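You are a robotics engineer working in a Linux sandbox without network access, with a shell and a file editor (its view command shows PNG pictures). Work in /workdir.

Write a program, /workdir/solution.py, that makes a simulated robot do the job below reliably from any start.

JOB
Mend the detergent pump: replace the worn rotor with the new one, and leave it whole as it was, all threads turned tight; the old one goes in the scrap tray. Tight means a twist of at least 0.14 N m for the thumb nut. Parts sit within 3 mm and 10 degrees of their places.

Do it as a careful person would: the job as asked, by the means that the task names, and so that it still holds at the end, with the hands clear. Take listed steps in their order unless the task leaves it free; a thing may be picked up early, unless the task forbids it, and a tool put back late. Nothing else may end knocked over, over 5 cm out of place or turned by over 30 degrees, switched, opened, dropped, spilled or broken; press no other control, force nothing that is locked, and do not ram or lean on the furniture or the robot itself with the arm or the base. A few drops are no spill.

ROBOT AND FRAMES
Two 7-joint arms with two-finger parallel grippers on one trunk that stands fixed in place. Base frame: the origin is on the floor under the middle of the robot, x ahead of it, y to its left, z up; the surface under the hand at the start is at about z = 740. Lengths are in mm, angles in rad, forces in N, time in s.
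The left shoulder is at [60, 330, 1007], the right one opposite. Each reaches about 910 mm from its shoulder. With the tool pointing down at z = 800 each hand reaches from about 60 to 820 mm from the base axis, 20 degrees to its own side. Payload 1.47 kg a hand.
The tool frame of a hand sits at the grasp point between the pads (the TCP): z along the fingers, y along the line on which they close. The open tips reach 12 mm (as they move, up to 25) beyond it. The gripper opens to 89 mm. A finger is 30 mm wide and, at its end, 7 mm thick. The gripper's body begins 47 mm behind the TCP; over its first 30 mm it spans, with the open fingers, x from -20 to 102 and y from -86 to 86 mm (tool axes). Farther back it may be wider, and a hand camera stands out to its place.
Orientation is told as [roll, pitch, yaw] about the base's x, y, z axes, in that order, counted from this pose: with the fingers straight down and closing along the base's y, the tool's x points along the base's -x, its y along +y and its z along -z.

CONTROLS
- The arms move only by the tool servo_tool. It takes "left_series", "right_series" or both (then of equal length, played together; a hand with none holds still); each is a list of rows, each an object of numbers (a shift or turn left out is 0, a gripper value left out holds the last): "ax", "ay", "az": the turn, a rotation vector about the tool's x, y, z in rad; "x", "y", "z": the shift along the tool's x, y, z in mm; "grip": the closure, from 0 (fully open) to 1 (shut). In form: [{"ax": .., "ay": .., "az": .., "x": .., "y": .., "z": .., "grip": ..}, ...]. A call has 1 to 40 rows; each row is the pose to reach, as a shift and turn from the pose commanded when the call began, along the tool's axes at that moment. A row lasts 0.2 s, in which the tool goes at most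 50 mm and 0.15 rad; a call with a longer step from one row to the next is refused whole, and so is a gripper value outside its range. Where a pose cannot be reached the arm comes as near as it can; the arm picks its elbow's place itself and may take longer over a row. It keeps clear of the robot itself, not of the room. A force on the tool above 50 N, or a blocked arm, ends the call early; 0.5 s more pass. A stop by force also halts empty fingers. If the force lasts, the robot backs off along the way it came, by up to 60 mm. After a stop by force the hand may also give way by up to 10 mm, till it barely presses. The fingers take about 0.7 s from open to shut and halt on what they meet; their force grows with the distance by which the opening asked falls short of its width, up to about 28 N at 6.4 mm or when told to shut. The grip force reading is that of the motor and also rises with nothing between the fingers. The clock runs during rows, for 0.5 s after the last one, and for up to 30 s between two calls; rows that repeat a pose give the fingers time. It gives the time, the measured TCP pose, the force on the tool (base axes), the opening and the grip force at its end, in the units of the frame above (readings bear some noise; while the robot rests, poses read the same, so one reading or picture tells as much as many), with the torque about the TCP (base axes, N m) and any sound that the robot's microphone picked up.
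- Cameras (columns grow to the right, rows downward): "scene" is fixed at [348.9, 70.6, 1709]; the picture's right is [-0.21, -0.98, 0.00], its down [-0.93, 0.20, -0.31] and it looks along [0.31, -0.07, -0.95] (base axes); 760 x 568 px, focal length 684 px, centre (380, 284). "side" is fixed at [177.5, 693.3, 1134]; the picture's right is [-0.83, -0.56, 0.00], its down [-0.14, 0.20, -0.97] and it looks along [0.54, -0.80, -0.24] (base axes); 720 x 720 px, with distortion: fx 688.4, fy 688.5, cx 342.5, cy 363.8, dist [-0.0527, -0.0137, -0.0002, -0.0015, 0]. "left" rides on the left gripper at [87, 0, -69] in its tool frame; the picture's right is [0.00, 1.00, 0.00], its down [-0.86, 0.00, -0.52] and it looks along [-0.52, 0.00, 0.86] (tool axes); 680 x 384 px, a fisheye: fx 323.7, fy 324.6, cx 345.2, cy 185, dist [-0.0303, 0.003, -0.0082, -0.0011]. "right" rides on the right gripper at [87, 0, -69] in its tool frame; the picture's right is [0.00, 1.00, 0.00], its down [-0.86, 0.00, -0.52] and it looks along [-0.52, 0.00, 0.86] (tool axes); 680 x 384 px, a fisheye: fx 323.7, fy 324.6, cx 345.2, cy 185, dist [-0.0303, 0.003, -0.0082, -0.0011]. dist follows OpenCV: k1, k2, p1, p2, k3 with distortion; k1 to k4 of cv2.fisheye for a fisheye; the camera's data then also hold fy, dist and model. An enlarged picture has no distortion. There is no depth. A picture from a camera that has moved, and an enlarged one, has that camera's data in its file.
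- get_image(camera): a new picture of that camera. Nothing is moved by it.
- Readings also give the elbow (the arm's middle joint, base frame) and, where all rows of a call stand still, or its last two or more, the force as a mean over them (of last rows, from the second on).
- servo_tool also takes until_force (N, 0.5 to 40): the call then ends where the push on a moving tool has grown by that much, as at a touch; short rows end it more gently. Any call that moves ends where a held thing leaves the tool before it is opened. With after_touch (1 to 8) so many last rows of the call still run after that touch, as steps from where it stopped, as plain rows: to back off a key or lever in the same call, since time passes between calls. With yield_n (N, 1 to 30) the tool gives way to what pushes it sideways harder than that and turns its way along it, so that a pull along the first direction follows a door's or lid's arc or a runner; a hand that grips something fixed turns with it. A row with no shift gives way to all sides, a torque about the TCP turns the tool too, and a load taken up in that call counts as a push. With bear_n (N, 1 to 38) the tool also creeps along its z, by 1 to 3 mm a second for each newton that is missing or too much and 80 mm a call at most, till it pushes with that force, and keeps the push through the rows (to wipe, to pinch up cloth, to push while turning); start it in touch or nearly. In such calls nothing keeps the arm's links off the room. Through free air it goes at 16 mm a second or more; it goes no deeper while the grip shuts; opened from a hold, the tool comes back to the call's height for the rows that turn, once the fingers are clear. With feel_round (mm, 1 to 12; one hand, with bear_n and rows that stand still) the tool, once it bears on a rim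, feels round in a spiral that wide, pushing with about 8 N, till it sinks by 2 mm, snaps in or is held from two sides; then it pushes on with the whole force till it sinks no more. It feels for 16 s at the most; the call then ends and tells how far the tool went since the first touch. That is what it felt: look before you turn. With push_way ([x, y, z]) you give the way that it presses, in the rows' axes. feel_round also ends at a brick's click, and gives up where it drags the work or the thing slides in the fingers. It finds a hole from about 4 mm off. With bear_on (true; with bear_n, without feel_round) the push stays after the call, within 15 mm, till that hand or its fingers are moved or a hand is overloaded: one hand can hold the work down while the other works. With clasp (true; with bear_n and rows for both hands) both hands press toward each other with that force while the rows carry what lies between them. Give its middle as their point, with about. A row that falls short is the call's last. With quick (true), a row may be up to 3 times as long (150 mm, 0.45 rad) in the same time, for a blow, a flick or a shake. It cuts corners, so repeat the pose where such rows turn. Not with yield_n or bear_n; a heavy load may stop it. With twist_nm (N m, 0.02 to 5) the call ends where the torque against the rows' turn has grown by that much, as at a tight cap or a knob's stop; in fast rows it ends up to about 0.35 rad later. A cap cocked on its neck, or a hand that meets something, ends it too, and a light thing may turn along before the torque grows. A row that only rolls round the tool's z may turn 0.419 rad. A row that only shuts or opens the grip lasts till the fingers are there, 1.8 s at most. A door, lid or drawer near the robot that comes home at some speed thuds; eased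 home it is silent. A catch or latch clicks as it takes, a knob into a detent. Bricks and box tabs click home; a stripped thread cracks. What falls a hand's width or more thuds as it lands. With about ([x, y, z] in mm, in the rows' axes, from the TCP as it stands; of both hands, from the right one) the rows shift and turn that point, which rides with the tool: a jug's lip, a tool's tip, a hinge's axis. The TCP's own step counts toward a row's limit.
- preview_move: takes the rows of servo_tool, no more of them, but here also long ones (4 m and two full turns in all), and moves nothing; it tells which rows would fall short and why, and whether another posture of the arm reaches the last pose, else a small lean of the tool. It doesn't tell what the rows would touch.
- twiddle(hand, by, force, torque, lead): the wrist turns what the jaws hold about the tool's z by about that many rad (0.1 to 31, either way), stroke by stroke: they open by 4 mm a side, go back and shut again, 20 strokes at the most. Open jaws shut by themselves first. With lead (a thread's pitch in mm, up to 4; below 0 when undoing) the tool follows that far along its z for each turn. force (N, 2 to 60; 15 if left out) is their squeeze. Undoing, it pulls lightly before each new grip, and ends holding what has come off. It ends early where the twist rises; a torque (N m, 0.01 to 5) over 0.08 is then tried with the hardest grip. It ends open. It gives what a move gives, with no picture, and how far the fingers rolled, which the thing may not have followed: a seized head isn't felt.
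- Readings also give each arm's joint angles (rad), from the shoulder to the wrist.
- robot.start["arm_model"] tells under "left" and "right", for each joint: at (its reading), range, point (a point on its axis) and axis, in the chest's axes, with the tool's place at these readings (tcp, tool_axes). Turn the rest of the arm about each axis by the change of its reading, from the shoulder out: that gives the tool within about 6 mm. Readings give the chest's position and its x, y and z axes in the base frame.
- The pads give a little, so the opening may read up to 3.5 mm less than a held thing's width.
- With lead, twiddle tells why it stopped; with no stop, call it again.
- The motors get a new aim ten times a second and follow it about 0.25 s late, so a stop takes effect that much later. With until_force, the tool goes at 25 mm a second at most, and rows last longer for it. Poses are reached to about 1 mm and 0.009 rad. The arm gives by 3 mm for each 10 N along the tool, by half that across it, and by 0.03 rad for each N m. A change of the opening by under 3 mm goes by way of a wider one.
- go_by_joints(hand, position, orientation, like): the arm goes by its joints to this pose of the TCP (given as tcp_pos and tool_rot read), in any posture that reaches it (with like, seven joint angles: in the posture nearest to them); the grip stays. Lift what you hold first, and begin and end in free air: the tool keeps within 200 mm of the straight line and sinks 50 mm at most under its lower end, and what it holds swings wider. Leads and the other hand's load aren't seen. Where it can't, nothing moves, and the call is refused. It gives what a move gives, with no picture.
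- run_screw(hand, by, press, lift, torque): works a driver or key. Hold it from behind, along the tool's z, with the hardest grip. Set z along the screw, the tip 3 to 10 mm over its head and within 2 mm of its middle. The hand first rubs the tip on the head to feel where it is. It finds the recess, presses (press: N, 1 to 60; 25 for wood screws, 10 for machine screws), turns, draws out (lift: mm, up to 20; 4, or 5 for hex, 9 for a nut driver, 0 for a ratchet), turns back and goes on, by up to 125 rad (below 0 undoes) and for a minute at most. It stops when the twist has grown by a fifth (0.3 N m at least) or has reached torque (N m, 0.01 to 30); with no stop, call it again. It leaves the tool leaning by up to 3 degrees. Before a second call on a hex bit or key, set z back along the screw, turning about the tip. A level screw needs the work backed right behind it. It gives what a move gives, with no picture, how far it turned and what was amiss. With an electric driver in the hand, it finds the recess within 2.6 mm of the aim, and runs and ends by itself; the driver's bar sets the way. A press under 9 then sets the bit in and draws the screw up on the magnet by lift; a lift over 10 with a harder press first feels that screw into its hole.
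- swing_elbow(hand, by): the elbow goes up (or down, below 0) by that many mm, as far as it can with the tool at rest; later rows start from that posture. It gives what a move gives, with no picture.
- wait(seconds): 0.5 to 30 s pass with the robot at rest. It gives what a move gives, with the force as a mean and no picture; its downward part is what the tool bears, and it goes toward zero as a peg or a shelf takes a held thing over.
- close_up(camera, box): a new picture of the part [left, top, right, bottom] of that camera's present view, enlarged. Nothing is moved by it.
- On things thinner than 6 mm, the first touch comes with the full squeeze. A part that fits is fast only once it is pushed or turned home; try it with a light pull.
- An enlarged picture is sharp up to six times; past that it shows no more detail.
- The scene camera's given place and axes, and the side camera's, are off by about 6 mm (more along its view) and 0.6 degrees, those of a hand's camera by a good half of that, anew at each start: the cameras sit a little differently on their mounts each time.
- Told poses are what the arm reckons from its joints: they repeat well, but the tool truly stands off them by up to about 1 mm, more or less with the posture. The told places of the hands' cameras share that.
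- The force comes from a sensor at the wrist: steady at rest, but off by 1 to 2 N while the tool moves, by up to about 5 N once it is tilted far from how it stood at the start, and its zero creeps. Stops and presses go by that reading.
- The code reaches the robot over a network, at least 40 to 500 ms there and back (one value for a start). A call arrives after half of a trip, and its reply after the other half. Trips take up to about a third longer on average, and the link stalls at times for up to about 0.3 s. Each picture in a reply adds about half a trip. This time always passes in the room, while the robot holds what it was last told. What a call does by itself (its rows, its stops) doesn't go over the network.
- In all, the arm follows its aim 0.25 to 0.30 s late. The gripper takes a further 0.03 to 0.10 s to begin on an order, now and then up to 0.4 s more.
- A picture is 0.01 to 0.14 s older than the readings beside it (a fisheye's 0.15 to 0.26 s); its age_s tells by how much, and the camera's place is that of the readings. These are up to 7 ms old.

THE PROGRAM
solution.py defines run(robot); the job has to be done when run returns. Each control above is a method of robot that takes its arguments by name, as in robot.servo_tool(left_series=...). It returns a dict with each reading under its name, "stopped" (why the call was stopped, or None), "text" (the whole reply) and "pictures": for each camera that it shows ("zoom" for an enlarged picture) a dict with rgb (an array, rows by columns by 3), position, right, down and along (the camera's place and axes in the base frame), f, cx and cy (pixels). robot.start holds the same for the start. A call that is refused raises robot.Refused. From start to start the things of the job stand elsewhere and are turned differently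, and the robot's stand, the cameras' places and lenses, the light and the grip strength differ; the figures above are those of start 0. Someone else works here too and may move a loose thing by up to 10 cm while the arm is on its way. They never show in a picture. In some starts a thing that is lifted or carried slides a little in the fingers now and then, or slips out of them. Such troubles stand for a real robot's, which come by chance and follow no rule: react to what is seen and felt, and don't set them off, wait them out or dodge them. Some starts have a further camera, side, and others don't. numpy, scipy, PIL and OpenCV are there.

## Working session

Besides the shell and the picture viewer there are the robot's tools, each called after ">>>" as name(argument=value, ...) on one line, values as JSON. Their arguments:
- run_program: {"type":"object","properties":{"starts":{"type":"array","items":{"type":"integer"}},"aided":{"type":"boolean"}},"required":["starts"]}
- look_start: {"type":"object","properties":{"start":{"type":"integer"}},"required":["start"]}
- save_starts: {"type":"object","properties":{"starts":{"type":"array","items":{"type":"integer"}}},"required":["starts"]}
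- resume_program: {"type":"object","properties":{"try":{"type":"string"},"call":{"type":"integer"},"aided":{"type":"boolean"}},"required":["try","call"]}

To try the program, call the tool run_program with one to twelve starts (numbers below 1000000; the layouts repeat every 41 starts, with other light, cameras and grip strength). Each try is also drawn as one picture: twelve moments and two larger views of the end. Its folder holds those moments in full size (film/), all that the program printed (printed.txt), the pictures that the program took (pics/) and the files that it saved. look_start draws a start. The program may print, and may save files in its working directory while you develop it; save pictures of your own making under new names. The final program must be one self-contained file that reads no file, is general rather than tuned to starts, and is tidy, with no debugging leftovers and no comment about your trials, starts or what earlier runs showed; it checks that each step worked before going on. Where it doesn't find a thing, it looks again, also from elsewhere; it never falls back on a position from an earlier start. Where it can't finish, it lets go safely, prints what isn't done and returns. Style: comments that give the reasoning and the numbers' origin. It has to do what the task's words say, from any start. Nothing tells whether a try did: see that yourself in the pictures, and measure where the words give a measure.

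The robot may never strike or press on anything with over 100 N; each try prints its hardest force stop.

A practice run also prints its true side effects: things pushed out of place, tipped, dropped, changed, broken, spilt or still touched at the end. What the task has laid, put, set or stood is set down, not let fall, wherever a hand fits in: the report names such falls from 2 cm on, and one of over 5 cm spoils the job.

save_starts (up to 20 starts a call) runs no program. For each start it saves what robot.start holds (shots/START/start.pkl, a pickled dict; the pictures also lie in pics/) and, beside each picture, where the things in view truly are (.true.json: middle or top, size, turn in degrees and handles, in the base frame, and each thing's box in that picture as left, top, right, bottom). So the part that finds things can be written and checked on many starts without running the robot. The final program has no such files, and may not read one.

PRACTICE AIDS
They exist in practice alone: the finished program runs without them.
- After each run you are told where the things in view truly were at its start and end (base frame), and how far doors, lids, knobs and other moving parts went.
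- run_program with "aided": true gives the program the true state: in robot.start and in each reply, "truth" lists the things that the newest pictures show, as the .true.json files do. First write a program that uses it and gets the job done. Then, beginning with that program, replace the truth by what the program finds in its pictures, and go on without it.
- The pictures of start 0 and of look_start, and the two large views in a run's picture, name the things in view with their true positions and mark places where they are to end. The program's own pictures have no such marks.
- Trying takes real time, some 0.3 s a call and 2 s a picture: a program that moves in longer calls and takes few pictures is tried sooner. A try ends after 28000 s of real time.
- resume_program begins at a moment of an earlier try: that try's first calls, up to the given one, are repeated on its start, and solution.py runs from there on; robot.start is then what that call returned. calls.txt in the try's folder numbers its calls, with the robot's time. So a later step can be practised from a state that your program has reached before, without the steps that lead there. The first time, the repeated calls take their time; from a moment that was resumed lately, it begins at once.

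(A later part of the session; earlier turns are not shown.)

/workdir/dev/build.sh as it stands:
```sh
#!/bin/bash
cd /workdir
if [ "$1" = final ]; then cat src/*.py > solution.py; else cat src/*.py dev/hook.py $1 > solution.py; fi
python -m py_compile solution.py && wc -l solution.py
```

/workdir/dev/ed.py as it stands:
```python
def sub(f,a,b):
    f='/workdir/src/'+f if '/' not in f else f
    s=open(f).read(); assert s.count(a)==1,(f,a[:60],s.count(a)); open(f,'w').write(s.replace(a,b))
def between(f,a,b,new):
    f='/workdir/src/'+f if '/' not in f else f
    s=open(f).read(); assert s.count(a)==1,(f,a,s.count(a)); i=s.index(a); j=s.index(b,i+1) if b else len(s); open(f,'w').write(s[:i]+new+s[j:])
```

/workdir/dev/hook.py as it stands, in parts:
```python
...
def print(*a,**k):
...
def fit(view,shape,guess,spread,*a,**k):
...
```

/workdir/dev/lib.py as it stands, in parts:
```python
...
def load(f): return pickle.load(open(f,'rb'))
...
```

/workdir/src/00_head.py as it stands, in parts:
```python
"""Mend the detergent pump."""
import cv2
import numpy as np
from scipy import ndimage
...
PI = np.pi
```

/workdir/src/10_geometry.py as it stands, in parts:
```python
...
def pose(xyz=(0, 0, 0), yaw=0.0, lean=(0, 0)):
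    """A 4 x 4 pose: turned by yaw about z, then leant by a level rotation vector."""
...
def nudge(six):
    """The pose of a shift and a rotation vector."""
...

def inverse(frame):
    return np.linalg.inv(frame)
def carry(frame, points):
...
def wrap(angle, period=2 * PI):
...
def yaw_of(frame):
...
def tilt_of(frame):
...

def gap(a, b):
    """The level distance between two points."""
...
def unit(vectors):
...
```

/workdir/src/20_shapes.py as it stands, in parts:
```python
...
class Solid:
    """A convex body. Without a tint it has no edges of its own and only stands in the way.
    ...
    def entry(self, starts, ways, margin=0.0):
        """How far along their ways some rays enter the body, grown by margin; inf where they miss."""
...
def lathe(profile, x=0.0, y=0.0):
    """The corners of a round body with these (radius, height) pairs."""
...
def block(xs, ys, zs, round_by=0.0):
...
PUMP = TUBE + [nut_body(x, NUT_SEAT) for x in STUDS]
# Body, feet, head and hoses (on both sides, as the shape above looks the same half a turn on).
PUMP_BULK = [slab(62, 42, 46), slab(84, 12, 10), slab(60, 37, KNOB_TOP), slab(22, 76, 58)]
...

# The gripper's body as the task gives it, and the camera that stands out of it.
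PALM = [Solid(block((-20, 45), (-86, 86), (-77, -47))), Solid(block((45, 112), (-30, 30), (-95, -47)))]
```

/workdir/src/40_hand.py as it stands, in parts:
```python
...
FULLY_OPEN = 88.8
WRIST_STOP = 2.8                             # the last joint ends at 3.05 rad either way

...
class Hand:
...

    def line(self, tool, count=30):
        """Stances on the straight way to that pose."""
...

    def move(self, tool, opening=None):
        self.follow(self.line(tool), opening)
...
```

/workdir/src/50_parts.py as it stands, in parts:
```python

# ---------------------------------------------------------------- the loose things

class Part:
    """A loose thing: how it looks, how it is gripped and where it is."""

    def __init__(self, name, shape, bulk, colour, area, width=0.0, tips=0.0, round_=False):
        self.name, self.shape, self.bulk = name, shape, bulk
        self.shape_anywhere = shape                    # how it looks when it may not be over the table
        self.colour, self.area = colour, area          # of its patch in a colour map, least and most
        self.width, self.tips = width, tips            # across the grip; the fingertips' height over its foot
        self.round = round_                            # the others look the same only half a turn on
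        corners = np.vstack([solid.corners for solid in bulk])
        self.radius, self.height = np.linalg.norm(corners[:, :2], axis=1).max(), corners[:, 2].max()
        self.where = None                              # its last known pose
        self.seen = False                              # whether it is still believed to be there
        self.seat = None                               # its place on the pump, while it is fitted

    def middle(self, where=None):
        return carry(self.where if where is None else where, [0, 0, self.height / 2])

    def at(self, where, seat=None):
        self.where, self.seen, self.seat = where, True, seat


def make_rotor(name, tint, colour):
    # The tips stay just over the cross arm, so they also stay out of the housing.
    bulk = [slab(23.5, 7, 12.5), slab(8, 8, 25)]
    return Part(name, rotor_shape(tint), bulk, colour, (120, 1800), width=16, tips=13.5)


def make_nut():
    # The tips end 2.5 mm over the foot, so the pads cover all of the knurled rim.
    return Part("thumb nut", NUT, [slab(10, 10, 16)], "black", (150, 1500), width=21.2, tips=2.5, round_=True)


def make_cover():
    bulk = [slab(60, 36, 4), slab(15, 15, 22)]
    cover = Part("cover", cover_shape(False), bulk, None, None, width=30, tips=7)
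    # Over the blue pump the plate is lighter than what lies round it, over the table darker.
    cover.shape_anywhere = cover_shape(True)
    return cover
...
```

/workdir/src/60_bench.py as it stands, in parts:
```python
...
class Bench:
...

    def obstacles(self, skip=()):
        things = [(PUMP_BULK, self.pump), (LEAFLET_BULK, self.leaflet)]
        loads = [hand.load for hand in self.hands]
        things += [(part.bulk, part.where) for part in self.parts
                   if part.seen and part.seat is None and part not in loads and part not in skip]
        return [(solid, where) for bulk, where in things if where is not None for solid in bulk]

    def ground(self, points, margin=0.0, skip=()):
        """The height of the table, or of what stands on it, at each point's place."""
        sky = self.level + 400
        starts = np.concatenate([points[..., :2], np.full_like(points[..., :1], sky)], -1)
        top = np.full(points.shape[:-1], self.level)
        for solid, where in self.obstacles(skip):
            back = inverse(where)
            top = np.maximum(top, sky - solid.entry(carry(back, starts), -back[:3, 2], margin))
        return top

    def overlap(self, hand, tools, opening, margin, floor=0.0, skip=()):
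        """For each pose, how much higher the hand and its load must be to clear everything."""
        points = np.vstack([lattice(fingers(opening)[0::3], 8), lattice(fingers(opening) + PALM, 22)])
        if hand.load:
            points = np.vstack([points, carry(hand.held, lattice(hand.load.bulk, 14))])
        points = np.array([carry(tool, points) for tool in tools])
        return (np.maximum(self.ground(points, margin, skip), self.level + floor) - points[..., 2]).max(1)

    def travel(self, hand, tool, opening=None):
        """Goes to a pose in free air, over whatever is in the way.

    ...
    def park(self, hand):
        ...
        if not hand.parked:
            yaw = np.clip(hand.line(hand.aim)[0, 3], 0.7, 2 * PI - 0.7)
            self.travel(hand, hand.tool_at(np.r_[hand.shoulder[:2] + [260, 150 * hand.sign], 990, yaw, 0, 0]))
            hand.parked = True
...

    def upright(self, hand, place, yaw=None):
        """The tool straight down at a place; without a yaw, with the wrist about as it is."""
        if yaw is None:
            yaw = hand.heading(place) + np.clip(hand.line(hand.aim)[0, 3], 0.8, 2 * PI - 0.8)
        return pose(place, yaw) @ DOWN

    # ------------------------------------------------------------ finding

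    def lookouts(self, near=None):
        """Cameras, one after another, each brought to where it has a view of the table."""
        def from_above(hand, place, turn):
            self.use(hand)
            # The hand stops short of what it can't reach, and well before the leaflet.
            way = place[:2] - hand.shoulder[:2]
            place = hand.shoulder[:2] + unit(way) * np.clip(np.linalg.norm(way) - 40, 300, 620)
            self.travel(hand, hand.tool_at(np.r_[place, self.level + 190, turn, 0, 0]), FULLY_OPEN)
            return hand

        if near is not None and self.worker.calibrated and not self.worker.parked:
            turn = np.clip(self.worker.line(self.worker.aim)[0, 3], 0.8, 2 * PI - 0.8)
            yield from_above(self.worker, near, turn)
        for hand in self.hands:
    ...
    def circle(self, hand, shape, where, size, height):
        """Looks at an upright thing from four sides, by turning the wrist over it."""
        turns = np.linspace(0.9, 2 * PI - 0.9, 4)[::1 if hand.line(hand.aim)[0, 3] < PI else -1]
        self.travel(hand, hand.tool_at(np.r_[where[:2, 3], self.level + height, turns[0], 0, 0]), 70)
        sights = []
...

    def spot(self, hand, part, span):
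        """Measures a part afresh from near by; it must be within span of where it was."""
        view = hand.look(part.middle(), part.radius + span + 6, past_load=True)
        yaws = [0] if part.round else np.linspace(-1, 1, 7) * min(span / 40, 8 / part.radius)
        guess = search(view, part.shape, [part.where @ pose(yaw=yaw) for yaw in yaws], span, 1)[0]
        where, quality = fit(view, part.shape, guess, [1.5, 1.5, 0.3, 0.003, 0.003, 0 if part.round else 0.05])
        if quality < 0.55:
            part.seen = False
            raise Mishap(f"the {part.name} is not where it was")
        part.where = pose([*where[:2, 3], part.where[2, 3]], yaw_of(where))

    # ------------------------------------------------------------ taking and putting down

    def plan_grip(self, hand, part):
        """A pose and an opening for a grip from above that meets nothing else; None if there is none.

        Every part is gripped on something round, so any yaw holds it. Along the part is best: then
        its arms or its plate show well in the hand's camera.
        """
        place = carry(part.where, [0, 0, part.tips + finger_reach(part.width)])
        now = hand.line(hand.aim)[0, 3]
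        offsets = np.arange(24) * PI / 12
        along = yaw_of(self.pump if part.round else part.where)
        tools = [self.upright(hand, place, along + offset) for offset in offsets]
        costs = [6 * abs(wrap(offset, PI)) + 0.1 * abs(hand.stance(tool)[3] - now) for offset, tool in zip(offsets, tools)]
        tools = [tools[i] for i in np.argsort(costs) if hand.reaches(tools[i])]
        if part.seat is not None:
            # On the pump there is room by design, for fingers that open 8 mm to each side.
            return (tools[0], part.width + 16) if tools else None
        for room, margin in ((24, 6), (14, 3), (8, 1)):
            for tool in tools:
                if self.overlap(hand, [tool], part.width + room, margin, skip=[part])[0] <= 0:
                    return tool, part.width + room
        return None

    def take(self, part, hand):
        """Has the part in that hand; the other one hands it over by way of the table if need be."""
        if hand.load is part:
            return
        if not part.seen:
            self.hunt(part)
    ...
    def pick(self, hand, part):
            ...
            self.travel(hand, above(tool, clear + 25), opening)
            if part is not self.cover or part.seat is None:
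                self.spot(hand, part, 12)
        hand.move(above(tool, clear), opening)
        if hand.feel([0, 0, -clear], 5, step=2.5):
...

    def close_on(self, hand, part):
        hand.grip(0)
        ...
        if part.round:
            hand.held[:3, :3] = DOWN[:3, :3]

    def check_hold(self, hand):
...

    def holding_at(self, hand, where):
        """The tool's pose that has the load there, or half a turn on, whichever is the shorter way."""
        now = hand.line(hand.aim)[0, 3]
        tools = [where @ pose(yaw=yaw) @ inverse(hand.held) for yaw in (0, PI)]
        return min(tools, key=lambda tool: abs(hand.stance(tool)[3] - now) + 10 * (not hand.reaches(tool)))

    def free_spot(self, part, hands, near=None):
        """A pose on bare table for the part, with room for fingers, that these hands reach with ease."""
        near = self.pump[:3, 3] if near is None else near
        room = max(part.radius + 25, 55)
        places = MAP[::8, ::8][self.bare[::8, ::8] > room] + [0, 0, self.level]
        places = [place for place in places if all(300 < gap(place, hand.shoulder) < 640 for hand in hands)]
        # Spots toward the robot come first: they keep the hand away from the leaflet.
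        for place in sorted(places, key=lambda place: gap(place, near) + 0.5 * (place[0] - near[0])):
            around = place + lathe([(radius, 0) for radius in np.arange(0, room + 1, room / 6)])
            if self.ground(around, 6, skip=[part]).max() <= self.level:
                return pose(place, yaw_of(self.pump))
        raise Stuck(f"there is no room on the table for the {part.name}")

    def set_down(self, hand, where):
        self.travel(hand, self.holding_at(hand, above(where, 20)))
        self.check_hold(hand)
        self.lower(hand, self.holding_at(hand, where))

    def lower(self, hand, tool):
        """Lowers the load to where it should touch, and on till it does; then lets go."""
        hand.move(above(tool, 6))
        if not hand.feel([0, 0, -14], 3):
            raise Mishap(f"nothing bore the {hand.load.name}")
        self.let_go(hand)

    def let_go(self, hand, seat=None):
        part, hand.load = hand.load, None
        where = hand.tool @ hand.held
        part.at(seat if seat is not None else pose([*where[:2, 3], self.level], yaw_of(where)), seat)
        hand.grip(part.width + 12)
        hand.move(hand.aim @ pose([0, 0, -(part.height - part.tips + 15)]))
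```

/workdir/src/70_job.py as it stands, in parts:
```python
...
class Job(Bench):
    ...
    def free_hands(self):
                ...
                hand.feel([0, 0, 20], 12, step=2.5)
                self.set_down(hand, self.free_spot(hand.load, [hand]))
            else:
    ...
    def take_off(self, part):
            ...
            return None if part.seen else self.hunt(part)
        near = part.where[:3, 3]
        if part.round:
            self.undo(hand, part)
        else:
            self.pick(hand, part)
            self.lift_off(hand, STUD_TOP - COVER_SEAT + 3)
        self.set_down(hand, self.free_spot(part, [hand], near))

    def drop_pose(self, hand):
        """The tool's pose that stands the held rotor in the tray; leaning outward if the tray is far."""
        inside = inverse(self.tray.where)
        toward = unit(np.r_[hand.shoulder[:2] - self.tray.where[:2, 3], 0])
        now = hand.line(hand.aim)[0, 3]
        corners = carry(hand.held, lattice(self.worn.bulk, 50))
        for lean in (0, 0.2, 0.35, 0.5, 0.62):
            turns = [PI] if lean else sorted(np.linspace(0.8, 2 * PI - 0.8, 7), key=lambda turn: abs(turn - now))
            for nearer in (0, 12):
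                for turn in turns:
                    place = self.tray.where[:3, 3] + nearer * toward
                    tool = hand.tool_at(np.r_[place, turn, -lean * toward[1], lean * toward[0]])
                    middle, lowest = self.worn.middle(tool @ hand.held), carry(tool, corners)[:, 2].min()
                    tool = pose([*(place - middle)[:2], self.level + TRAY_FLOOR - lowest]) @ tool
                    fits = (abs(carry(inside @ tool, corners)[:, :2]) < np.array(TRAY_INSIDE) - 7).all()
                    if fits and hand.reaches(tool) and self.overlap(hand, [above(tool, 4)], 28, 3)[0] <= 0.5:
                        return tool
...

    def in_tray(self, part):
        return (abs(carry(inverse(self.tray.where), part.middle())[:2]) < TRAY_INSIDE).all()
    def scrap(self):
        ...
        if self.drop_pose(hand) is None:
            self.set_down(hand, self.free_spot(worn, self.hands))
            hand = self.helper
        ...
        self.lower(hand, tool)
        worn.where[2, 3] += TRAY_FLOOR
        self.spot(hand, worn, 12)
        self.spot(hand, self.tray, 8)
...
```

View /workdir/runs/014_start1/film.png

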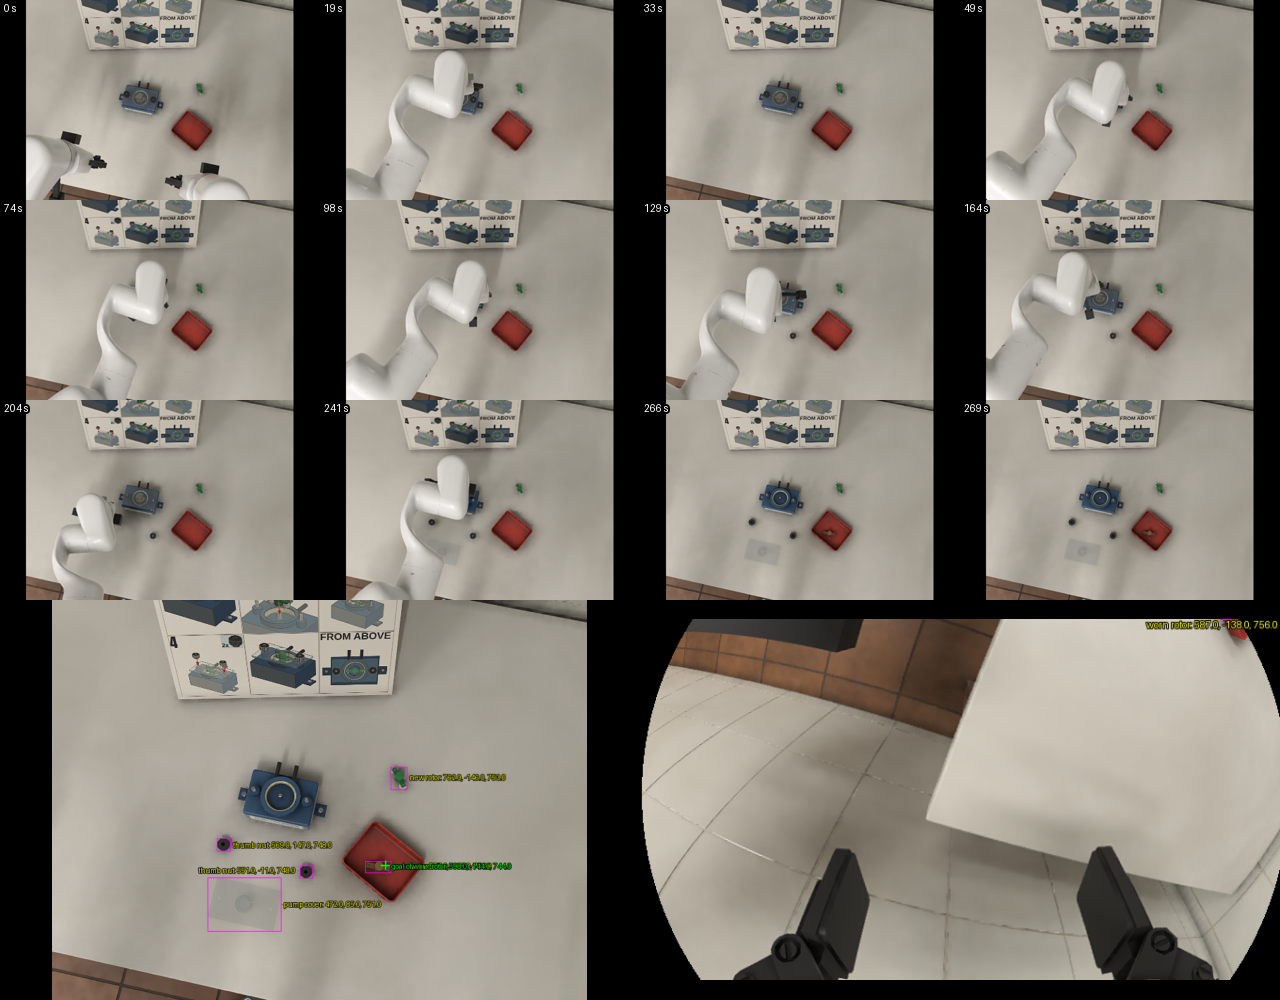

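```bash
cd /workdir; cp -r src dev/src_014; python - <<'E'
exec(open('/workdir/dev/ed.py').read())
f='10_geometry.py'
sub(f,"def inverse(frame):",'''def pitched(angle):
    """A turn about the tool's y, the line on which the fingers close; above 0 the camera rises."""
    return nudge([0, 0, 0, 0, angle, 0])


def above(frame, by):
    return pose([0, 0, by]) @ frame


def inverse(frame):''')
sub(f,"def gap(a, b):",'''def slant_of(held):
    """The pitch of the tool at which a thing that is held so stands upright."""
    return wrap(np.arctan2(held[0, 2], -held[2, 2]) - 0.6) + 0.6


def gap(a, b):''')
f='20_shapes.py'
between(f,"# Body, feet, head and hoses","TRAY = ",'''# Body, feet, hoses (on both sides, as the shape above looks the same half a turn on), housing, posts, studs.
PUMP_BULK = [slab(62, 42, 46), slab(84, 12, 10), slab(22, 76, 58), Solid(drum(36, 0, COVER_SEAT))] + [
    Solid(drum(radius, 0, top, x)) for x in STUDS for radius, top in ((8, COVER_SEAT), (3, STUD_TOP))]
''')
between(f,"# The gripper's body as the task",None,'''# The gripper's body as the task gives it, the camera that stands out of it, and the wrist.
PALM = [Solid(block((-20, 45), (-86, 86), (-77, -47))), Solid(block((45, 112), (-30, 30), (-95, -47))),
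        Solid(block((-45, 45), (-45, 45), (-290, -120)))]
''')
open('/workdir/src/50_parts.py','w').write('''

# ---------------------------------------------------------------- the loose things

class Part:
    """A loose thing: how it looks, how it is gripped and where it is."""

    def __init__(self, name, shape, bulk, colour, area, width=0.0, tips=0.0, round_=False):
        self.name, self.shape = name, shape
        self.shape_anywhere = shape                    # how it looks when it may not be over the table
        self.bulk = bulk                               # the room that it takes; it is gripped by the last solid
        self.colour, self.area = colour, area          # of its patch in a colour map, least and most
        self.width, self.tips = width, tips            # across the grip; the fingertips' height over its foot
        self.round = round_                            # the others look the same only half a turn on
        self.corners = np.vstack([solid.corners for solid in bulk])
        self.radius, self.height = np.linalg.norm(self.corners[:, :2], axis=1).max(), self.corners[:, 2].max()
        self.spine = np.linspace([0, 0, bulk[-1].corners[:, 2].min()], [0, 0, self.height], 11)
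        self.where = None                              # its last known pose
        self.seen = False                              # whether it is still believed to be there
        self.seat = None                               # its place on the pump, while it is fitted

    def middle(self, where=None):
        return carry(self.where if where is None else where, [0, 0, self.height / 2])

    def at(self, where, seat=None):
        self.where, self.seen, self.seat = where, True, seat


def make_rotor(name, tint, colour):
    # The tips stay just over the cross arm, so they also stay out of the housing.
    bulk = [slab(23.5, 7, 12.5), Solid(drum(8, 12.5, 25))]
    return Part(name, rotor_shape(tint), bulk, colour, (120, 1800), width=16, tips=13.5)


def make_nut():
    # The tips end 2.5 mm over the foot, so the pads cover all of the knurled rim.
    bulk = [Solid(drum(6, 0, 6)), Solid(drum(10.6, 6, 16))]
    return Part("thumb nut", NUT, bulk, "black", (150, 1500), width=21.2, tips=2.5, round_=True)


def make_cover():
    cover = Part("cover", cover_shape(False), [slab(60, 36, 4), Solid(drum(15, 4, 22))], None, None, width=30, tips=7)
    # Over the blue pump the plate is lighter than what lies round it, over the table darker.
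    cover.shape_anywhere = cover_shape(True)
    return cover
''')
f='60_bench.py'
between(f,"    def obstacles(self, skip=()):","    def travel(",'''    def obstacles(self, skip=()):
        """The solids that stand on the table, each with its pose."""
        skip = [*skip, *(hand.load for hand in self.hands)]
        things = [(PUMP_BULK, self.pump), (LEAFLET_BULK, self.leaflet)]
        things += [(part.bulk, part.where) for part in self.parts if part.seen and part not in skip]
        return [(solid, where) for bulk, where in things if where is not None for solid in bulk]

    def ground(self, points, obstacles, margin=0.0):
        """The height of the table, or of what stands on it, at each point's place."""
        sky = self.level + 400
        starts = np.concatenate([points[..., :2], np.full_like(points[..., :1], sky)], -1)
        top = np.full(points.shape[:-1], self.level)
        for solid, where in obstacles:
            back = inverse(where)
            top = np.maximum(top, sky - solid.entry(carry(back, starts), -back[:3, 2], margin))
        return top

    def overlap(self, hand, tools, opening, margin, floor=0.0, obstacles=None):
        """For each pose, how much higher the hand and its load must be to clear everything."""
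        points = hand_points(round(opening))
        if hand.load:
            points = np.vstack([points, carry(hand.held, hand.load.corners), carry(hand.held, lattice(hand.load.bulk[:1], 14))])
        points = np.array([carry(tool, points) for tool in tools])
        ground = self.ground(points, self.obstacles() if obstacles is None else obstacles, margin)
        return (np.maximum(ground, self.level + floor) - points[..., 2]).max(1)

''')
between(f,"    def upright(self, hand","    # ------------------------------------------------------------ finding",'''    def upright(self, hand, place, yaw=None):
        """The tool straight down at a place; without a yaw, with the wrist about as it is."""
        return pose(place, hand.heading(place) + hand.turn(0.8) if yaw is None else yaw) @ DOWN

    def aimed(self, hand, point, distance, turn):
        """The tool pointing at a place from that distance, with room to roll the wrist all round.

        It leans outward no more than its reach, or the leaflet behind the place, makes it.
        """
        x, y = unit(point[:2] - hand.shoulder[:2])
        for lean in np.arange(0, 0.95, 0.1):
            tool = hand.tool_at(np.r_[point, turn, lean * y, -lean * x]) @ pose([0, 0, -distance])
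            rolled = [tool @ pose(yaw=yaw) for yaw in np.arange(12) * PI / 6]
            if hand.reaches(tool) and self.overlap(hand, rolled, 70, 10).max() <= 0:
                return tool
        raise Mishap(f"the {hand.side} camera can't get near enough")

''')
sub(f,"            yaw = np.clip(hand.line(hand.aim)[0, 3], 0.7, 2 * PI - 0.7)\n            self.travel(hand, hand.tool_at(np.r_[hand.shoulder[:2] + [260, 150 * hand.sign], 990, yaw, 0, 0]))","            self.travel(hand, self.upright(hand, np.r_[hand.shoulder[:2] + [260, 150 * hand.sign], 990]))")
sub(f,"            turn = np.clip(self.worker.line(self.worker.aim)[0, 3], 0.8, 2 * PI - 0.8)\n            yield from_above(self.worker, near, turn)","            yield from_above(self.worker, near, self.worker.turn(0.8))")
sub(f,"[::1 if hand.line(hand.aim)[0, 3] < PI else -1]\n        self.travel(hand, hand.tool_at(np.r_[where[:2, 3], self.level + height, turns[0], 0, 0]), 70)","[::1 if hand.turn() < PI else -1]\n        self.travel(hand, self.aimed(hand, where[:3, 3], height, turns[0]), 70)")
between(f,"    def spot(self, hand, part, span):","    def close_on(",'''    def spot(self, hand, part, span):
        """Measures a part afresh from near by; it must lie as it did, within span of where it was."""
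        view = hand.look(part.middle(), part.radius + span + 6, past_load=True)
        middle = pose(part.middle())
        play = 0 if part.round and tilt_of(part.where) < 0.2 else min(span / 40, 8 / part.radius)
        poses = [middle @ pose(yaw=yaw) @ inverse(middle) @ part.where for yaw in set(np.linspace(-play, play, 7))]
        shape = part.shape if middle[2, 3] < self.level + 15 else part.shape_anywhere
        guess = search(view, shape, poses, span, 1)[0]
        where, quality = fit(view, shape, guess, [1.5, 1.5, 0, 0, 0, play / 4], pivot=pose(part.middle(guess)))
        if quality < 0.55:
            part.seen, part.seat = False, None
            raise Mishap(f"the {part.name} is not where it was")
        part.where = where

    # ------------------------------------------------------------ taking and putting down

    def grips(self, hand, part, straight):
        """The grips that the arm reaches, the best first: each a cost and the tool's pose.

        Every part is gripped on something round, with the fingers closing level and across its axis.
        If it stands, any yaw does that, but along the part is best: then its arms or its plate show
        well in the hand's camera. If it lies, the best grip leaves the least to do to stand it up.
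        """
        waist, top = carry(part.where, part.spine[5]), part.where[:3, 2]
        stands = abs(top[2]) > 0.98
        along = yaw_of(self.pump if part.round else part.where) if stands else np.arctan2(top[1], top[0])
        behind = finger_reach(part.width) - (part.spine[5, 2] - part.tips)
        found = []
        for offset in np.arange(0, 2 * PI, PI / 12 if stands else PI):
            for pitch in [0] if straight else np.arange(-0.3, 0.65, 0.1):
                for aside in [0] if straight else [0, 6, 10]:
                    tool = pose(waist, along + offset) @ DOWN @ pitched(pitch) @ pose([aside, 0, -behind])
                    if hand.reaches(tool):
                        slant = slant_of(inverse(tool) @ part.where)
                        cost = 10 * abs(slant) + 20 * (slant < -0.5) + 2 * abs(wrap(offset, PI)) + 0.03 * aside
                        found.append((cost + 0.03 * abs(hand.stance(tool)[3] - hand.turn()), tool))
        return sorted(found, key=lambda grip: grip[0])

    def plan_grip(self, hand, part, straight):
        """The best grip that meets nothing else, as its cost, the tool's pose and the opening, or None.

        A straight grip is the full one, from right above an upright part. Any other only has to hold
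        till the part is set down again.
        """
        grips = [] if straight and tilt_of(part.where) > 0.2 else self.grips(hand, part, straight)
        if part.seat is not None:
            # On the pump there is room by design, for fingers that open 8 mm to each side.
            return (*grips[0], part.width + 16) if grips else None
        others, own = self.obstacles([part]), [(solid, part.where) for solid in part.bulk[:-1]]
        tips = np.vstack([solid.corners for solid in fingers(part.width)])
        for room, margin, share in ((24, 6, 0.6), (14, 3, 0.6), (8, 1, 0.6), (8, 1, 0.25)):
            for cost, tool in grips:
                lift = max(self.overlap(hand, [tool], part.width + room, margin, 1, others)[0],
                           self.overlap(hand, [tool], part.width + 1, 0.5, 1, own)[0], 0)
                held = inverse(above(tool, lift)) @ part.where
                spine = carry(held, part.spine)
                covered = ((abs(spine[:, 0]) < 14.5) & (spine[:, 2] < finger_reach(part.width) - 2)).mean()
                # When it is set down, the part must touch the table about as soon as the fingers do.
                release = DOWN @ pitched(np.clip(slant_of(held), *PITCHES))
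                drop = carry(release @ held, part.corners)[:, 2].min() - carry(release, tips)[:, 2].min()
                if lift < 0.5 if straight else covered > share and drop < 1:
                    return cost + 6 - margin, above(tool, lift), part.width + room
        return None

    def take(self, part, hand):
        """Has the part in that hand, in a straight grip.

        If it lies tipped over, hemmed in or too far off, either hand first moves it to a free spot,
        and stands it up as far as it can in one go.
        """
        for _ in range(5):
            if not part.seen:
                self.hunt(part)
            if self.plan_grip(hand, part, True):
                return self.pick(self.use(hand), part, True)
            plans = {mover: self.plan_grip(mover, part, False) for mover in self.hands}
            movers = [mover for mover in self.hands if plans[mover]]
            if not movers:
                part.seen = False
                raise Mishap(f"neither hand can grip the {part.name} where it lies")
            mover = min(movers, key=lambda mover: plans[mover][0] - mover.calibrated)
            self.pick(self.use(mover), part, False)
            self.set_down(mover, [mover, hand])
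        raise Mishap(f"the {part.name} doesn't stay upright")

    def pick(self, hand, part, straight):
        if not hand.calibrated:
            part.where = hand.calibrate(self.circle(hand, part.shape, part.where, part.radius, 110),
                                        part.radius, part.where[2, 3])
        for looks in range(4):
            plan = self.plan_grip(hand, part, straight)
            if plan is None:
                raise Mishap(f"the {part.name} is out of the {hand.side} hand's reach")
            (_, tool, opening), middle = plan, part.middle()
            # From the grip up to where the tips are 6 mm over the part.
            clear = carry(part.where, part.corners)[:, 2].max() - carry(tool, hand_points(round(opening)))[:, 2].min() + 6
            off = inverse(above(tool, clear + 25)) @ hand.aim
            if looks and np.linalg.norm(off[:3, 3]) < 12 and Rotation.from_matrix(off[:3, :3]).magnitude() < 0.3:
                break
            self.travel(hand, above(tool, clear + 25), opening)
            self.spot(hand, part, 12 if part.seat is None else 2)
        hand.move(above(tool, clear), opening)
        if hand.feel([0, 0, -clear], 5, step=2.5):
            part.seen = part.seat is not None
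            raise Mishap(f"the fingers met something on their way to the {part.name}")
        if part.seat is None:
            # It may have been moved since the last look.
            self.spot(hand, part, 5)
            if gap(part.middle(), middle) > 3:
                raise Mishap(f"the {part.name} has shifted")
        self.close_on(hand, part)

''')
sub(f,"            hand.held[:3, :3] = DOWN[:3, :3]\n","            hand.held[:3, :3] = (pitched(-slant_of(hand.held)) @ DOWN)[:3, :3]\n")
between(f,"    def holding_at(self","    def lower(",'''    def holding_at(self, hand, where):
        """The tool's pose that has the load there, or half a turn on, whichever is the shorter way."""
        tools = [where @ pose(yaw=yaw) @ inverse(hand.held) for yaw in (0, PI)]
        return min(tools, key=lambda tool: abs(hand.stance(tool)[3] - hand.turn()) + 10 * (not hand.reaches(tool)))

    def standing(self, hand, place, turn, pitch):
        """The tool's pose that has the load's middle over a place, and its lowest point at that height."""
        tool = hand.tool_at(np.r_[place, turn, 0, 0]) @ pitched(pitch)
        where = tool @ hand.held
        lowest = carry(where, hand.load.corners)[:, 2].min()
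        return pose([*(place - hand.load.middle(where))[:2], place[2] - lowest]) @ tool

    def free_spots(self, part, hands):
        """Places on bare table for the part, with room for fingers, that these hands reach with ease."""
        near = part.where[:3, 3] if gap(part.where[:3, 3], self.pump[:3, 3]) < 60 else self.pump[:3, 3]
        room = max(part.radius + 25, 55)
        places = MAP[::8, ::8][self.bare[::8, ::8] > room] + [0, 0, self.level]
        places = [place for place in places if all(300 < gap(place, hand.shoulder) < 640 for hand in hands)]
        around = lathe([(radius, 0) for radius in np.linspace(0, room, 7)])
        # Spots toward the robot come first: they keep the hand away from the leaflet.
        for place in sorted(places, key=lambda place: gap(place, near) + 0.5 * (place[0] - near[0])):
            if self.ground(place + around, self.obstacles(), 6).max() <= self.level:
                yield place

    def set_down(self, hand, hands):
        """Stands the load on a free spot that these hands reach, as nearly upright as the tool can pitch."""
        def over(place):
            slant = slant_of(hand.held)
            # The tool pitches far only with the camera outward. Else it is turned well aside from that,
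            # so that a part which had to be taken from the wrong end lies better next time.
            turn = PI if slant > 0.2 else PI + np.copysign(1.1, hand.turn() - PI)
            return self.standing(hand, place, turn, np.clip(slant, *PITCHES) * (slant > -0.5))

        for place in self.free_spots(hand.load, hands):
            if hand.reaches(over(place)) and self.overlap(hand, [above(over(place), 8)], hand.opening + 12, 8)[0] <= 0:
                self.travel(hand, above(over(place), 20))
                self.check_hold(hand)
                return self.lower(hand, over(place))
        raise Stuck(f"there is no room on the table for the {hand.load.name}")

''')
between(f,"    def let_go(self",None,'''    def let_go(self, hand, seat=None):
        part, hand.load = hand.load, None
        where = hand.tool @ hand.held
        part.at(pose([*where[:2, 3], self.level], yaw_of(where)) if seat is None else seat, seat)
        part.seen = tilt_of(where) < 0.7             # from there it rights itself
        hand.grip(part.width + 12)
        hand.move(hand.aim @ pose([0, 0, -(part.height - part.tips + 15)]))
''')
f='40_hand.py'
sub(f,"WRIST_STOP = 2.8 ","PITCHES = (-0.3, 1.13)                       # beyond these the camera, or the wrist, meets the table\nWRIST_STOP = 2.8 ")
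between(f,"    def line(self, tool, count=30):","    def move(",'''    def turn(self, spare=-PI):
        """The present stance's yaw; with spare, kept that far from the shoulder's line."""
        # The wrist itself tells on which side of that line the tool is wound.
        rough = PI + self.sign * self.wrist
        return np.clip(rough + wrap(self.stance(self.aim)[3] - rough), spare, 2 * PI - spare)

    def line(self, tool, count=30):
        """Stances on the straight way to that pose."""
        start = self.stance(self.aim)
        start[3] = self.turn()
        return np.linspace(start, self.stance(tool), count)

''')
f='20_shapes.py'
open('/workdir/src/20_shapes.py','a').write('''

@lru_cache
def hand_points(opening):
    """Points that stand for the hand's bulk, closest together at the tips."""
    return np.vstack([lattice(fingers(opening)[0::3], 8), lattice(fingers(opening) + PALM[:2], 22), lattice(PALM[2:], 50)])
''')
sub('00_head.py',"import cv2\n","from functools import lru_cache\n\nimport cv2\n")
f='70_job.py'
sub(f,"self.set_down(hand, self.free_spot(hand.load, [hand]))","self.set_down(hand, [hand])")
sub(f,"        near = part.where[:3, 3]\n","")
sub(f,"            self.pick(hand, part)\n","            self.pick(hand, part, True)\n")
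sub(f,"self.set_down(hand, self.free_spot(part, [hand], near))","self.set_down(hand, [hand])")
sub(f,"self.set_down(hand, self.free_spot(worn, self.hands))","self.set_down(hand, self.hands)")
between(f,"    def drop_pose(self","    def in_tray",'''    def drop_pose(self, hand):
        """The tool's pose that stands the held rotor in the tray; pitched outward if the tray is far."""
        middle = carry(self.tray.where, [0, 0, TRAY_FLOOR])
        toward = unit(np.r_[hand.shoulder[:2] - middle[:2], 0])
        for pitch in (0, 0.2, 0.35, 0.5, 0.62):
            turns = [PI] if pitch else sorted(np.linspace(0.8, 2 * PI - 0.8, 7), key=lambda turn: abs(turn - hand.turn()))
            for nearer in (0, 12):
                for turn in turns:
                    tool = self.standing(hand, middle + nearer * toward, turn, pitch)
                    corners = carry(inverse(self.tray.where) @ tool @ hand.held, self.worn.corners)
                    fits = (abs(corners[:, :2]) < np.array(TRAY_INSIDE) - 7).all()
                    if fits and hand.reaches(tool) and self.overlap(hand, [above(tool, 4)], 28, 3)[0] <= 0.5:
                        return tool
        return None

''')
sub(f,"        worn.where[2, 3] += TRAY_FLOOR\n","        worn.where = above(worn.where, TRAY_FLOOR)\n")
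E
grep -n "line(hand.aim)\|line(self.aim\|free_spot\b" src/*.py; cat > dev/t9.py <<'E'
exec(open('/workdir/dev/lib.py').read())
import time
class R: start=load('/workdir/shots/1/start.pkl')
j=Job(R); j.pump=pose([670,60,740],PI/2); j.survey_=None
j.tray.at(pose([598,-144,740],1.1))
def show(part,where,straight):
    part.at(where)
    for h in j.hands:
        t=time.time(); p=j.plan_grip(h,part,straight)
        if p:
            held=inverse(p[1])@where
            print(part.name,h.side,'cost %.1f'%p[0],'open',p[2],'stance',h.stance(p[1]),'slant %.0f'%np.degrees(slant_of(held)),'waist',carry(held,part.spine[5]),'%.1fs'%(time.time()-t))
        else: print(part.name,h.side,None,'%.1fs'%(time.time()-t))
    part.seen=False
show(j.new,pose([762,-146,740],0.7),True)
show(j.new,pose([762,-146,740],0.7),False)
show(j.new,pose([762,-146,740],1.8),False)
show(j.new,pose([560,200,740],0.7),True)
def lie(part,xy,yaw,tilt,spin=0):
    w=pose([*xy,0],yaw)@pitched(np.radians(tilt))@pose(yaw=spin); return above(w,740-carry(w,part.corners)[:,2].min())
for tilt in (53,90,180):
    for yaw in (0,2,2.9): print(tilt,yaw); show(j.nuts[0],lie(j.nuts[0],(520,200),yaw,tilt),False)
show(j.new,lie(j.new,(520,200),0.5,90,PI/2),False)
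E
python dev/t9.py
```

```text
src/40_hand.py:140:        self.follow(self.line(self.aim, 2)[0] + np.outer([0, 1], [0, 0, by, 0, 0, 0]), opening)
new rotor left None 0.0s
new rotor right None 0.0s
new rotor left None 0.0s
new rotor right cost 1.1 open 40 stance [ 760.45 -147.31  779.      3.59    0.06   -0.08] slant 6 waist [-0.    0.   20.35] 0.1s
new rotor left None 0.0s
new rotor right cost 2.1 open 40 stance [ 760.61 -144.52  779.92    5.21   -0.07   -0.07] slant -6 waist [ 0.09  0.   21.27] 0.1s
new rotor left cost 0.0 open 40 stance [560.   200.   779.1    0.95   0.     0.  ] slant -0 waist [ 0.   -0.   20.35] 0.0s
new rotor right None 0.0s
53 0
thumb nut left cost 6.5 open 45.2 stance [539.49 200.   769.6    3.41   0.     0.3 ] slant 36 waist [-4.87 -0.   20.48] 0.0s
thumb nut right cost 10.7 open 45.2 stance [537.05 200.   769.23   2.3   -0.    -0.1 ] slant 59 waist [-10.    -0.    16.84] 0.0s
53 2
thumb nut left cost 3.3 open 45.2 stance [512.39 216.63 770.35   2.25  -0.55  -0.25] slant -19 waist [-2.81  0.   20.95] 0.0s
thumb nut right cost 9.6 open 45.2 stance [512.18 217.08 768.31   4.26   0.     0.  ] slant 53 waist [-10.     0.    16.84] 0.0s
53 2.9
thumb nut left cost 3.3 open 45.2 stance [502.24 204.38 770.35   3.18  -0.14  -0.58] slant -19 waist [-2.81  0.   20.95] 0.0s
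thumb nut right cost 3.4 open 45.2 stance [502.24 204.38 770.35   2.02  -0.14  -0.58] slant -19 waist [-2.81  0.   20.95] 0.0s
90 0
thumb nut left cost 13.0 open 45.2 stance [541.71 200.   769.6    3.4    0.     0.3 ] slant 73 waist [-4.61 -0.   21.32] 0.0s
thumb nut right cost 16.0 open 45.2 stance [537.   200.   767.44   2.3   -0.    -0.  ] slant 90 waist [-6.   -0.   16.84] 0.0s
90 2
thumb nut left cost 13.0 open 45.2 stance [510.97 219.74 769.6    5.38  -0.27  -0.12] slant 73 waist [-4.61  0.   21.32] 0.0s
thumb nut right cost 15.9 open 45.2 stance [512.93 215.46 767.44   4.26   0.     0.  ] slant 90 waist [-6.    0.   16.84] 0.0s
90 2.9
thumb nut left cost 29.8 open 45.2 stance [500.09 204.91 770.35   3.18  -0.14  -0.58] slant -56 waist [-3.3   0.   21.67] 0.0s
thumb nut right cost 12.9 open 45.2 stance [498.92 205.19 769.6    5.16  -0.07  -0.29] slant 73 waist [-4.61  0.   21.32] 0.0s
180 0
thumb nut left cost 31.6 open 45.2 stance [520.   194.   766.3    1.86  -0.     0.  ] slant 180 waist [-6.  -0.  21.3] 0.4s
thumb nut right cost 31.7 open 45.2 stance [520.   206.   766.3    3.85   0.    -0.  ] slant 180 waist [-6.   0.  21.3] 0.2s
180 2
thumb nut left cost 31.6 open 45.2 stance [520.   194.   766.3    1.86  -0.     0.  ] slant 180 waist [-6.   0.  21.3] 0.4s
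thumb nut right cost 31.7 open 45.2 stance [520.   206.   766.3    3.85   0.    -0.  ] slant 180 waist [-6.  -0.  21.3] 0.2s
180 2.9
thumb nut left cost 31.6 open 45.2 stance [520.   194.   766.3    1.86  -0.     0.  ] slant 180 waist [-6.   0.  21.3] 0.4s
thumb nut right cost 31.7 open 45.2 stance [520.   206.   766.3    3.85   0.    -0.  ] slant 180 waist [-6.  -0.  21.3] 0.2s
new rotor left cost 15.1 open 40 stance [546.97 214.73 767.92   3.87  -0.05   0.09] slant 84 waist [-9.93  0.   21.02] 0.0s
new rotor right cost 17.1 open 40 stance [543.4  212.79 769.25   2.8    0.05  -0.09] slant 96 waist [-10.     0.    20.35] 0.0s
```

```bash
cd /workdir; python - <<'E'
exec(open('/workdir/dev/ed.py').read())
sub('60_bench.py',"            self.spot(hand, part, 12 if part.seat is None else 2)\n","            if part is not self.cover or part.seat is None:\n                self.spot(hand, part, 12)\n")
E
dev/build.sh; python -m pyflakes solution.py 2>/dev/null | head
```

```text
1487 solution.py
```

>>> run_program(starts=[1,2], aided=true)

```text
start 1: the program ran to its end; ended at 565 s after 295 calls; force stops 0; side effects: none; picture: runs/015_start1/film.png
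truly, at the start (base frame, mm): new rotor middle [762.0, -146.0, 753.0], turned 40.0 degrees; pump cover middle [670.0, 60.0, 809.0], turned -90.0 degrees; thumb nut middle [670.0, 108.0, 810.0], turned -90.0 degrees; thumb nut middle [670.0, 12.0, 810.0], turned -90.0 degrees; worn rotor middle [670.0, 60.0, 799.0], turned -90.0 degrees; scrap tray top [598.0, -144.0, 744.0], turned -118.0 degrees; scrap tray middle [598.0, -144.0, 754.0], turned -118.0 degrees
truly, at the end (base frame, mm): new rotor middle [670.0, 60.0, 799.0], turned 90.0 degrees; pump cover middle [670.0, 60.0, 809.0], turned -90.0 degrees; thumb nut middle [670.0, 108.0, 810.0], turned 177.0 degrees; thumb nut middle [670.0, 12.0, 810.0], turned -150.0 degrees; worn rotor middle [588.0, -139.0, 756.0], turned -88.0 degrees; scrap tray top [598.0, -144.0, 744.0], turned -118.0 degrees
the scrap tray is not where it was; trying again
The pump is mended.
t 564.6 views 42

start 2: the program ran to its end; ended at 450 s after 222 calls; force stops 0; side effects: none; picture: runs/015_start2/film.png
truly, at the start (base frame, mm): new rotor middle [649.0, 76.0, 753.0], turned -67.0 degrees; pump cover middle [670.0, 210.0, 809.0], turned -90.0 degrees; thumb nut middle [670.0, 258.0, 810.0], turned -90.0 degrees; thumb nut middle [670.0, 162.0, 810.0], turned -90.0 degrees; worn rotor middle [670.0, 210.0, 799.0], turned -90.0 degrees; scrap tray top [799.0, -25.0, 744.0], turned -125.0 degrees; scrap tray middle [799.0, -25.0, 754.0], turned -125.0 degrees
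truly, at the end (base frame, mm): new rotor middle [649.0, 76.0, 753.0], turned -67.0 degrees; pump cover middle [473.0, 212.0, 751.0], turned -133.0 degrees; thumb nut middle [553.0, 291.0, 748.0], turned -78.0 degrees; thumb nut middle [552.0, 131.0, 748.0], turned -90.0 degrees; worn rotor middle [618.0, 340.0, 753.0], turned -116.0 degrees; scrap tray top [799.0, -25.0, 744.0], turned -125.0 degrees
the left arm was stopped: the arm fell short; trying again
the left arm was stopped: the arm fell short; trying again
the left arm was stopped: the arm fell short; trying again
the left arm was stopped: the arm fell short; trying again
the left arm was stopped: the arm fell short; trying again
the left arm was stopped: the arm fell short; trying again
the left arm was stopped: the arm fell short; trying again
Stopped, as too many tries failed. Not done: put the worn rotor in the scrap tray; fit the new rotor; fit the cover; fit and tighten the first nut; fit and tighten the second nut; draw the hands back.
t 450.1 views 33
```

```bash
cd /workdir; grep -n -B8 -A6 'MISHAP' runs/015_start1/log.txt | cut -c1-220; grep SNUG runs/015_start1/log.txt; echo; grep -m1 -B4 -A3 'MISHAP' runs/015_start2/log.txt | cut -c1-420; grep PUMP runs/015_start2/log.txt; python - <<'E'
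import pickle,numpy as np
s=pickle.load(open('/workdir/shots/2/start.pkl','rb'))
for k,v in s['arm_model']['left'].items(): print(k,v)
E
```

```text
144- 258.2 c124    . l 10 {'until_force': 5} [587.6, -137.9, 789.4] j7 2.053 w 16.0 F [0.0, -0.1, 0.0] M [0.01, -0.01, 0.01]  
145- 259.7 c125    . l 4  [587.8, -138.4, 789.9] j7 2.056 w 16.0 F [-0.1, 0.0, -0.2] M [-0.01, 0.0, 0.01]  
146- 262.1 c126    . l 14 {'until_force': 3} [587.9, -138.5, 783.9] j7 2.056 w 16.0 F [-0.3, -0.3, 0.8] M [0.02, 0.0, 0.0] stopped in row 9 (left hand): the force on the tool changed by as much as was asked; the commande
147- 263.1 c127    . l 1  [587.9, -138.5, 783.8] j7 2.056 w 27.7 F [-0.1, -0.3, 0.3] M [0.03, -0.01, 0.0]  
148- 264.6 c128    . l 4  [587.2, -137.8, 810.3] j7 2.063 w 27.7 F [0.2, -0.2, -0.1] M [0.03, 0.02, 0.0]  
149- 264.6 c129   fit v015 spot q0.96 [ 587.8 -138.2  743.9] y92.4 t0.0 moved [-0.02  0.19  0.  ]
150- 264.6 c129 SPOT worn rotor [ 587.8 -138.2  743.9] y92.4 t0.0 | T [588.0, -139.0] z744.0 y-88.0 t0
151- 264.6 c130   fit v016 spot q0.34 [ 597.1 -145.6  739.9] y62.8 t0.5 moved [-0.89 -0.8   0.  ]
152: 264.6 c130 MISHAP the scrap tray is not where it was [('new rotor', [762.0, -146.0, 753.0], 40.0, 0), ('pump cover', [456.0, 101.0, 751.0], -147.0, 0), ('thumb nut', [567.0, 163.0, 748.0], -157.0, 0), ('thumb nut', 
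153- 264.6 c130 PRINT the scrap tray is not where it was; trying again
154- 266.1 c131    . l 1  [587.2, -137.7, 810.1] j7 2.063 w 36.7 F [0.2, -0.1, -0.1] M [0.01, 0.03, 0.0]  
155- 267.7 c132    . l 5  [588.0, -138.1, 869.6] j7 2.107 w 36.7 F [0.0, -0.1, 0.2] M [0.02, 0.0, 0.0]  
156- 269.6 c133    . l 6  [523.6, -82.3, 930.2] j7 1.953 w 88.5 F [0.2, -0.1, -0.3] M [0.0, 0.03, 0.0]  
157- 269.6 c135   fit v017 recognise q0.75 [ 598.6 -147.   737. ] y62.9 t0.6 moved [ 0.89 -1.55 -2.89]
158- 269.6 c135 HUNT scrap tray [ 598.6 -147.   739.9] y62.9 t0.6 | T [598.0, -144.0] z740.0 y-118.0 t0
 452.6 c234 SNUG True zero 0.01 j7 1.845 0.17/20.4 0.20/20.4 0.38/20.4 0.32/20.4
 557.7 c291 SNUG True zero 0.0 j7 1.103 0.00/20.4 0.06/20.4 0.08/20.4 0.16/20.4 0.15/20.4 0.26/20.4 0.32/20.4

 260.1 c127    . l 7 {'until_force': 5} [669.1, 211.1, 824.1] j7 2.213 w 31.8 F [-0.3, 0.1, -0.5] M [0.0, -0.05, 0.0]  
 262.2 c128    . l 1  [669.4, 210.6, 824.6] j7 2.213 w 16.1 F [-0.3, 0.4, 1.7] M [-0.01, 0.01, 0.0]  
 264.6 c129    . l 9 {'until_force': 14} [669.4, 210.6, 840.2] j7 2.204 w 16.1 F [-0.1, 0.2, -0.6] M [-0.01, -0.01, 0.0]  
 269.2 c130    . l 20  [786.3, -1.9, 822.0] j7 0.562 w 16.1 F [-0.1, -0.6, -0.8] M [0.07, -0.05, 0.05]  left hand out of reach, approached as far as the arm can: row 18 (row 18: joint 1 at its end (1 is at the shoulder); short by 11.0 mm and 0.087 rad)
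 269.2 c130 MISHAP the left arm was stopped: the arm fell short [('new rotor', [649.0, 76.0, 753.0], -67.0, 0), ('pump cover', [473.0, 212.0, 751.0], -133.0, 0), ('thumb nut', [553.0, 291.0, 748.0], -78.0, 0), ('thumb nut', [552.0, 131.0, 748.0], -90.0, 0), ('worn rotor', [797.0, -7.0, 799.0], 163.0, 27), ('scrap tray', [799.0, -25.0, 754.0], -125.0, 0)]
 269.2 c130 PRINT the left arm was stopped: the arm fell short; trying again
 271.5 c131    . l 8 {'until_force': 12} [786.4, -2.1, 842.5] j7 0.555 w 16.1 F [-0.1, -0.5, -0.8] M [0.07, -0.06, 0.03]  
 277.0 c132    . l 23  [615.7, 339.6, 798.8] j7 1.834 w 16.1 F [0.3, -0.2, -0.6] M [0.05, 0.04, 0.0]  
  29.9 c16 PUMP [669.2 210.7 739.4] y90.2 t0.0 | T [670.0, 210.0] z798.0 y-90.0 t0 mount [ 85.02  -2.76 -68.58] leaflet [909.7 295.5 739.4] y18.9 t0.0
at [1.39452, -0.88872, -0.75433, 2.19004, -0.562, 1.66819, -2.33979]
range [[-3.05433, 3.05433], [-2.02458, 2.05949], [-3.05433, 3.05433], [-0.05236, 3.15905], [-3.05433, 3.05433], [-1.65806, 3.10669], [-3.05433, 3.05433]]
point [[60.0, 330.0, 0.0], [60.0, 330.0, 0.0], [20.1, 553.9, 184.7], [59.7, 536.5, 214.4], [322.7, 325.2, 312.1], [322.7, 325.2, 312.1], [375.4, 270.8, 214.9]]
axis [[0.0, 0.0, -1.0], [0.9845, 0.1754, 0.0], [0.1362, -0.7643, -0.6304], [0.6417, 0.5528, -0.5317], [-0.6937, 0.714, -0.0948], [0.7173, 0.6967, -0.0014], [0.0027, -0.0008, 1.0]]
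slides [False, False, False, False, False, False, False]
tcp [375.0, 270.9, 65.1]
tool_axes [[-1.0, -0.0018, 0.0027], [-0.0018, 1.0, 0.0008], [-0.0027, 0.0008, -1.0]]
```

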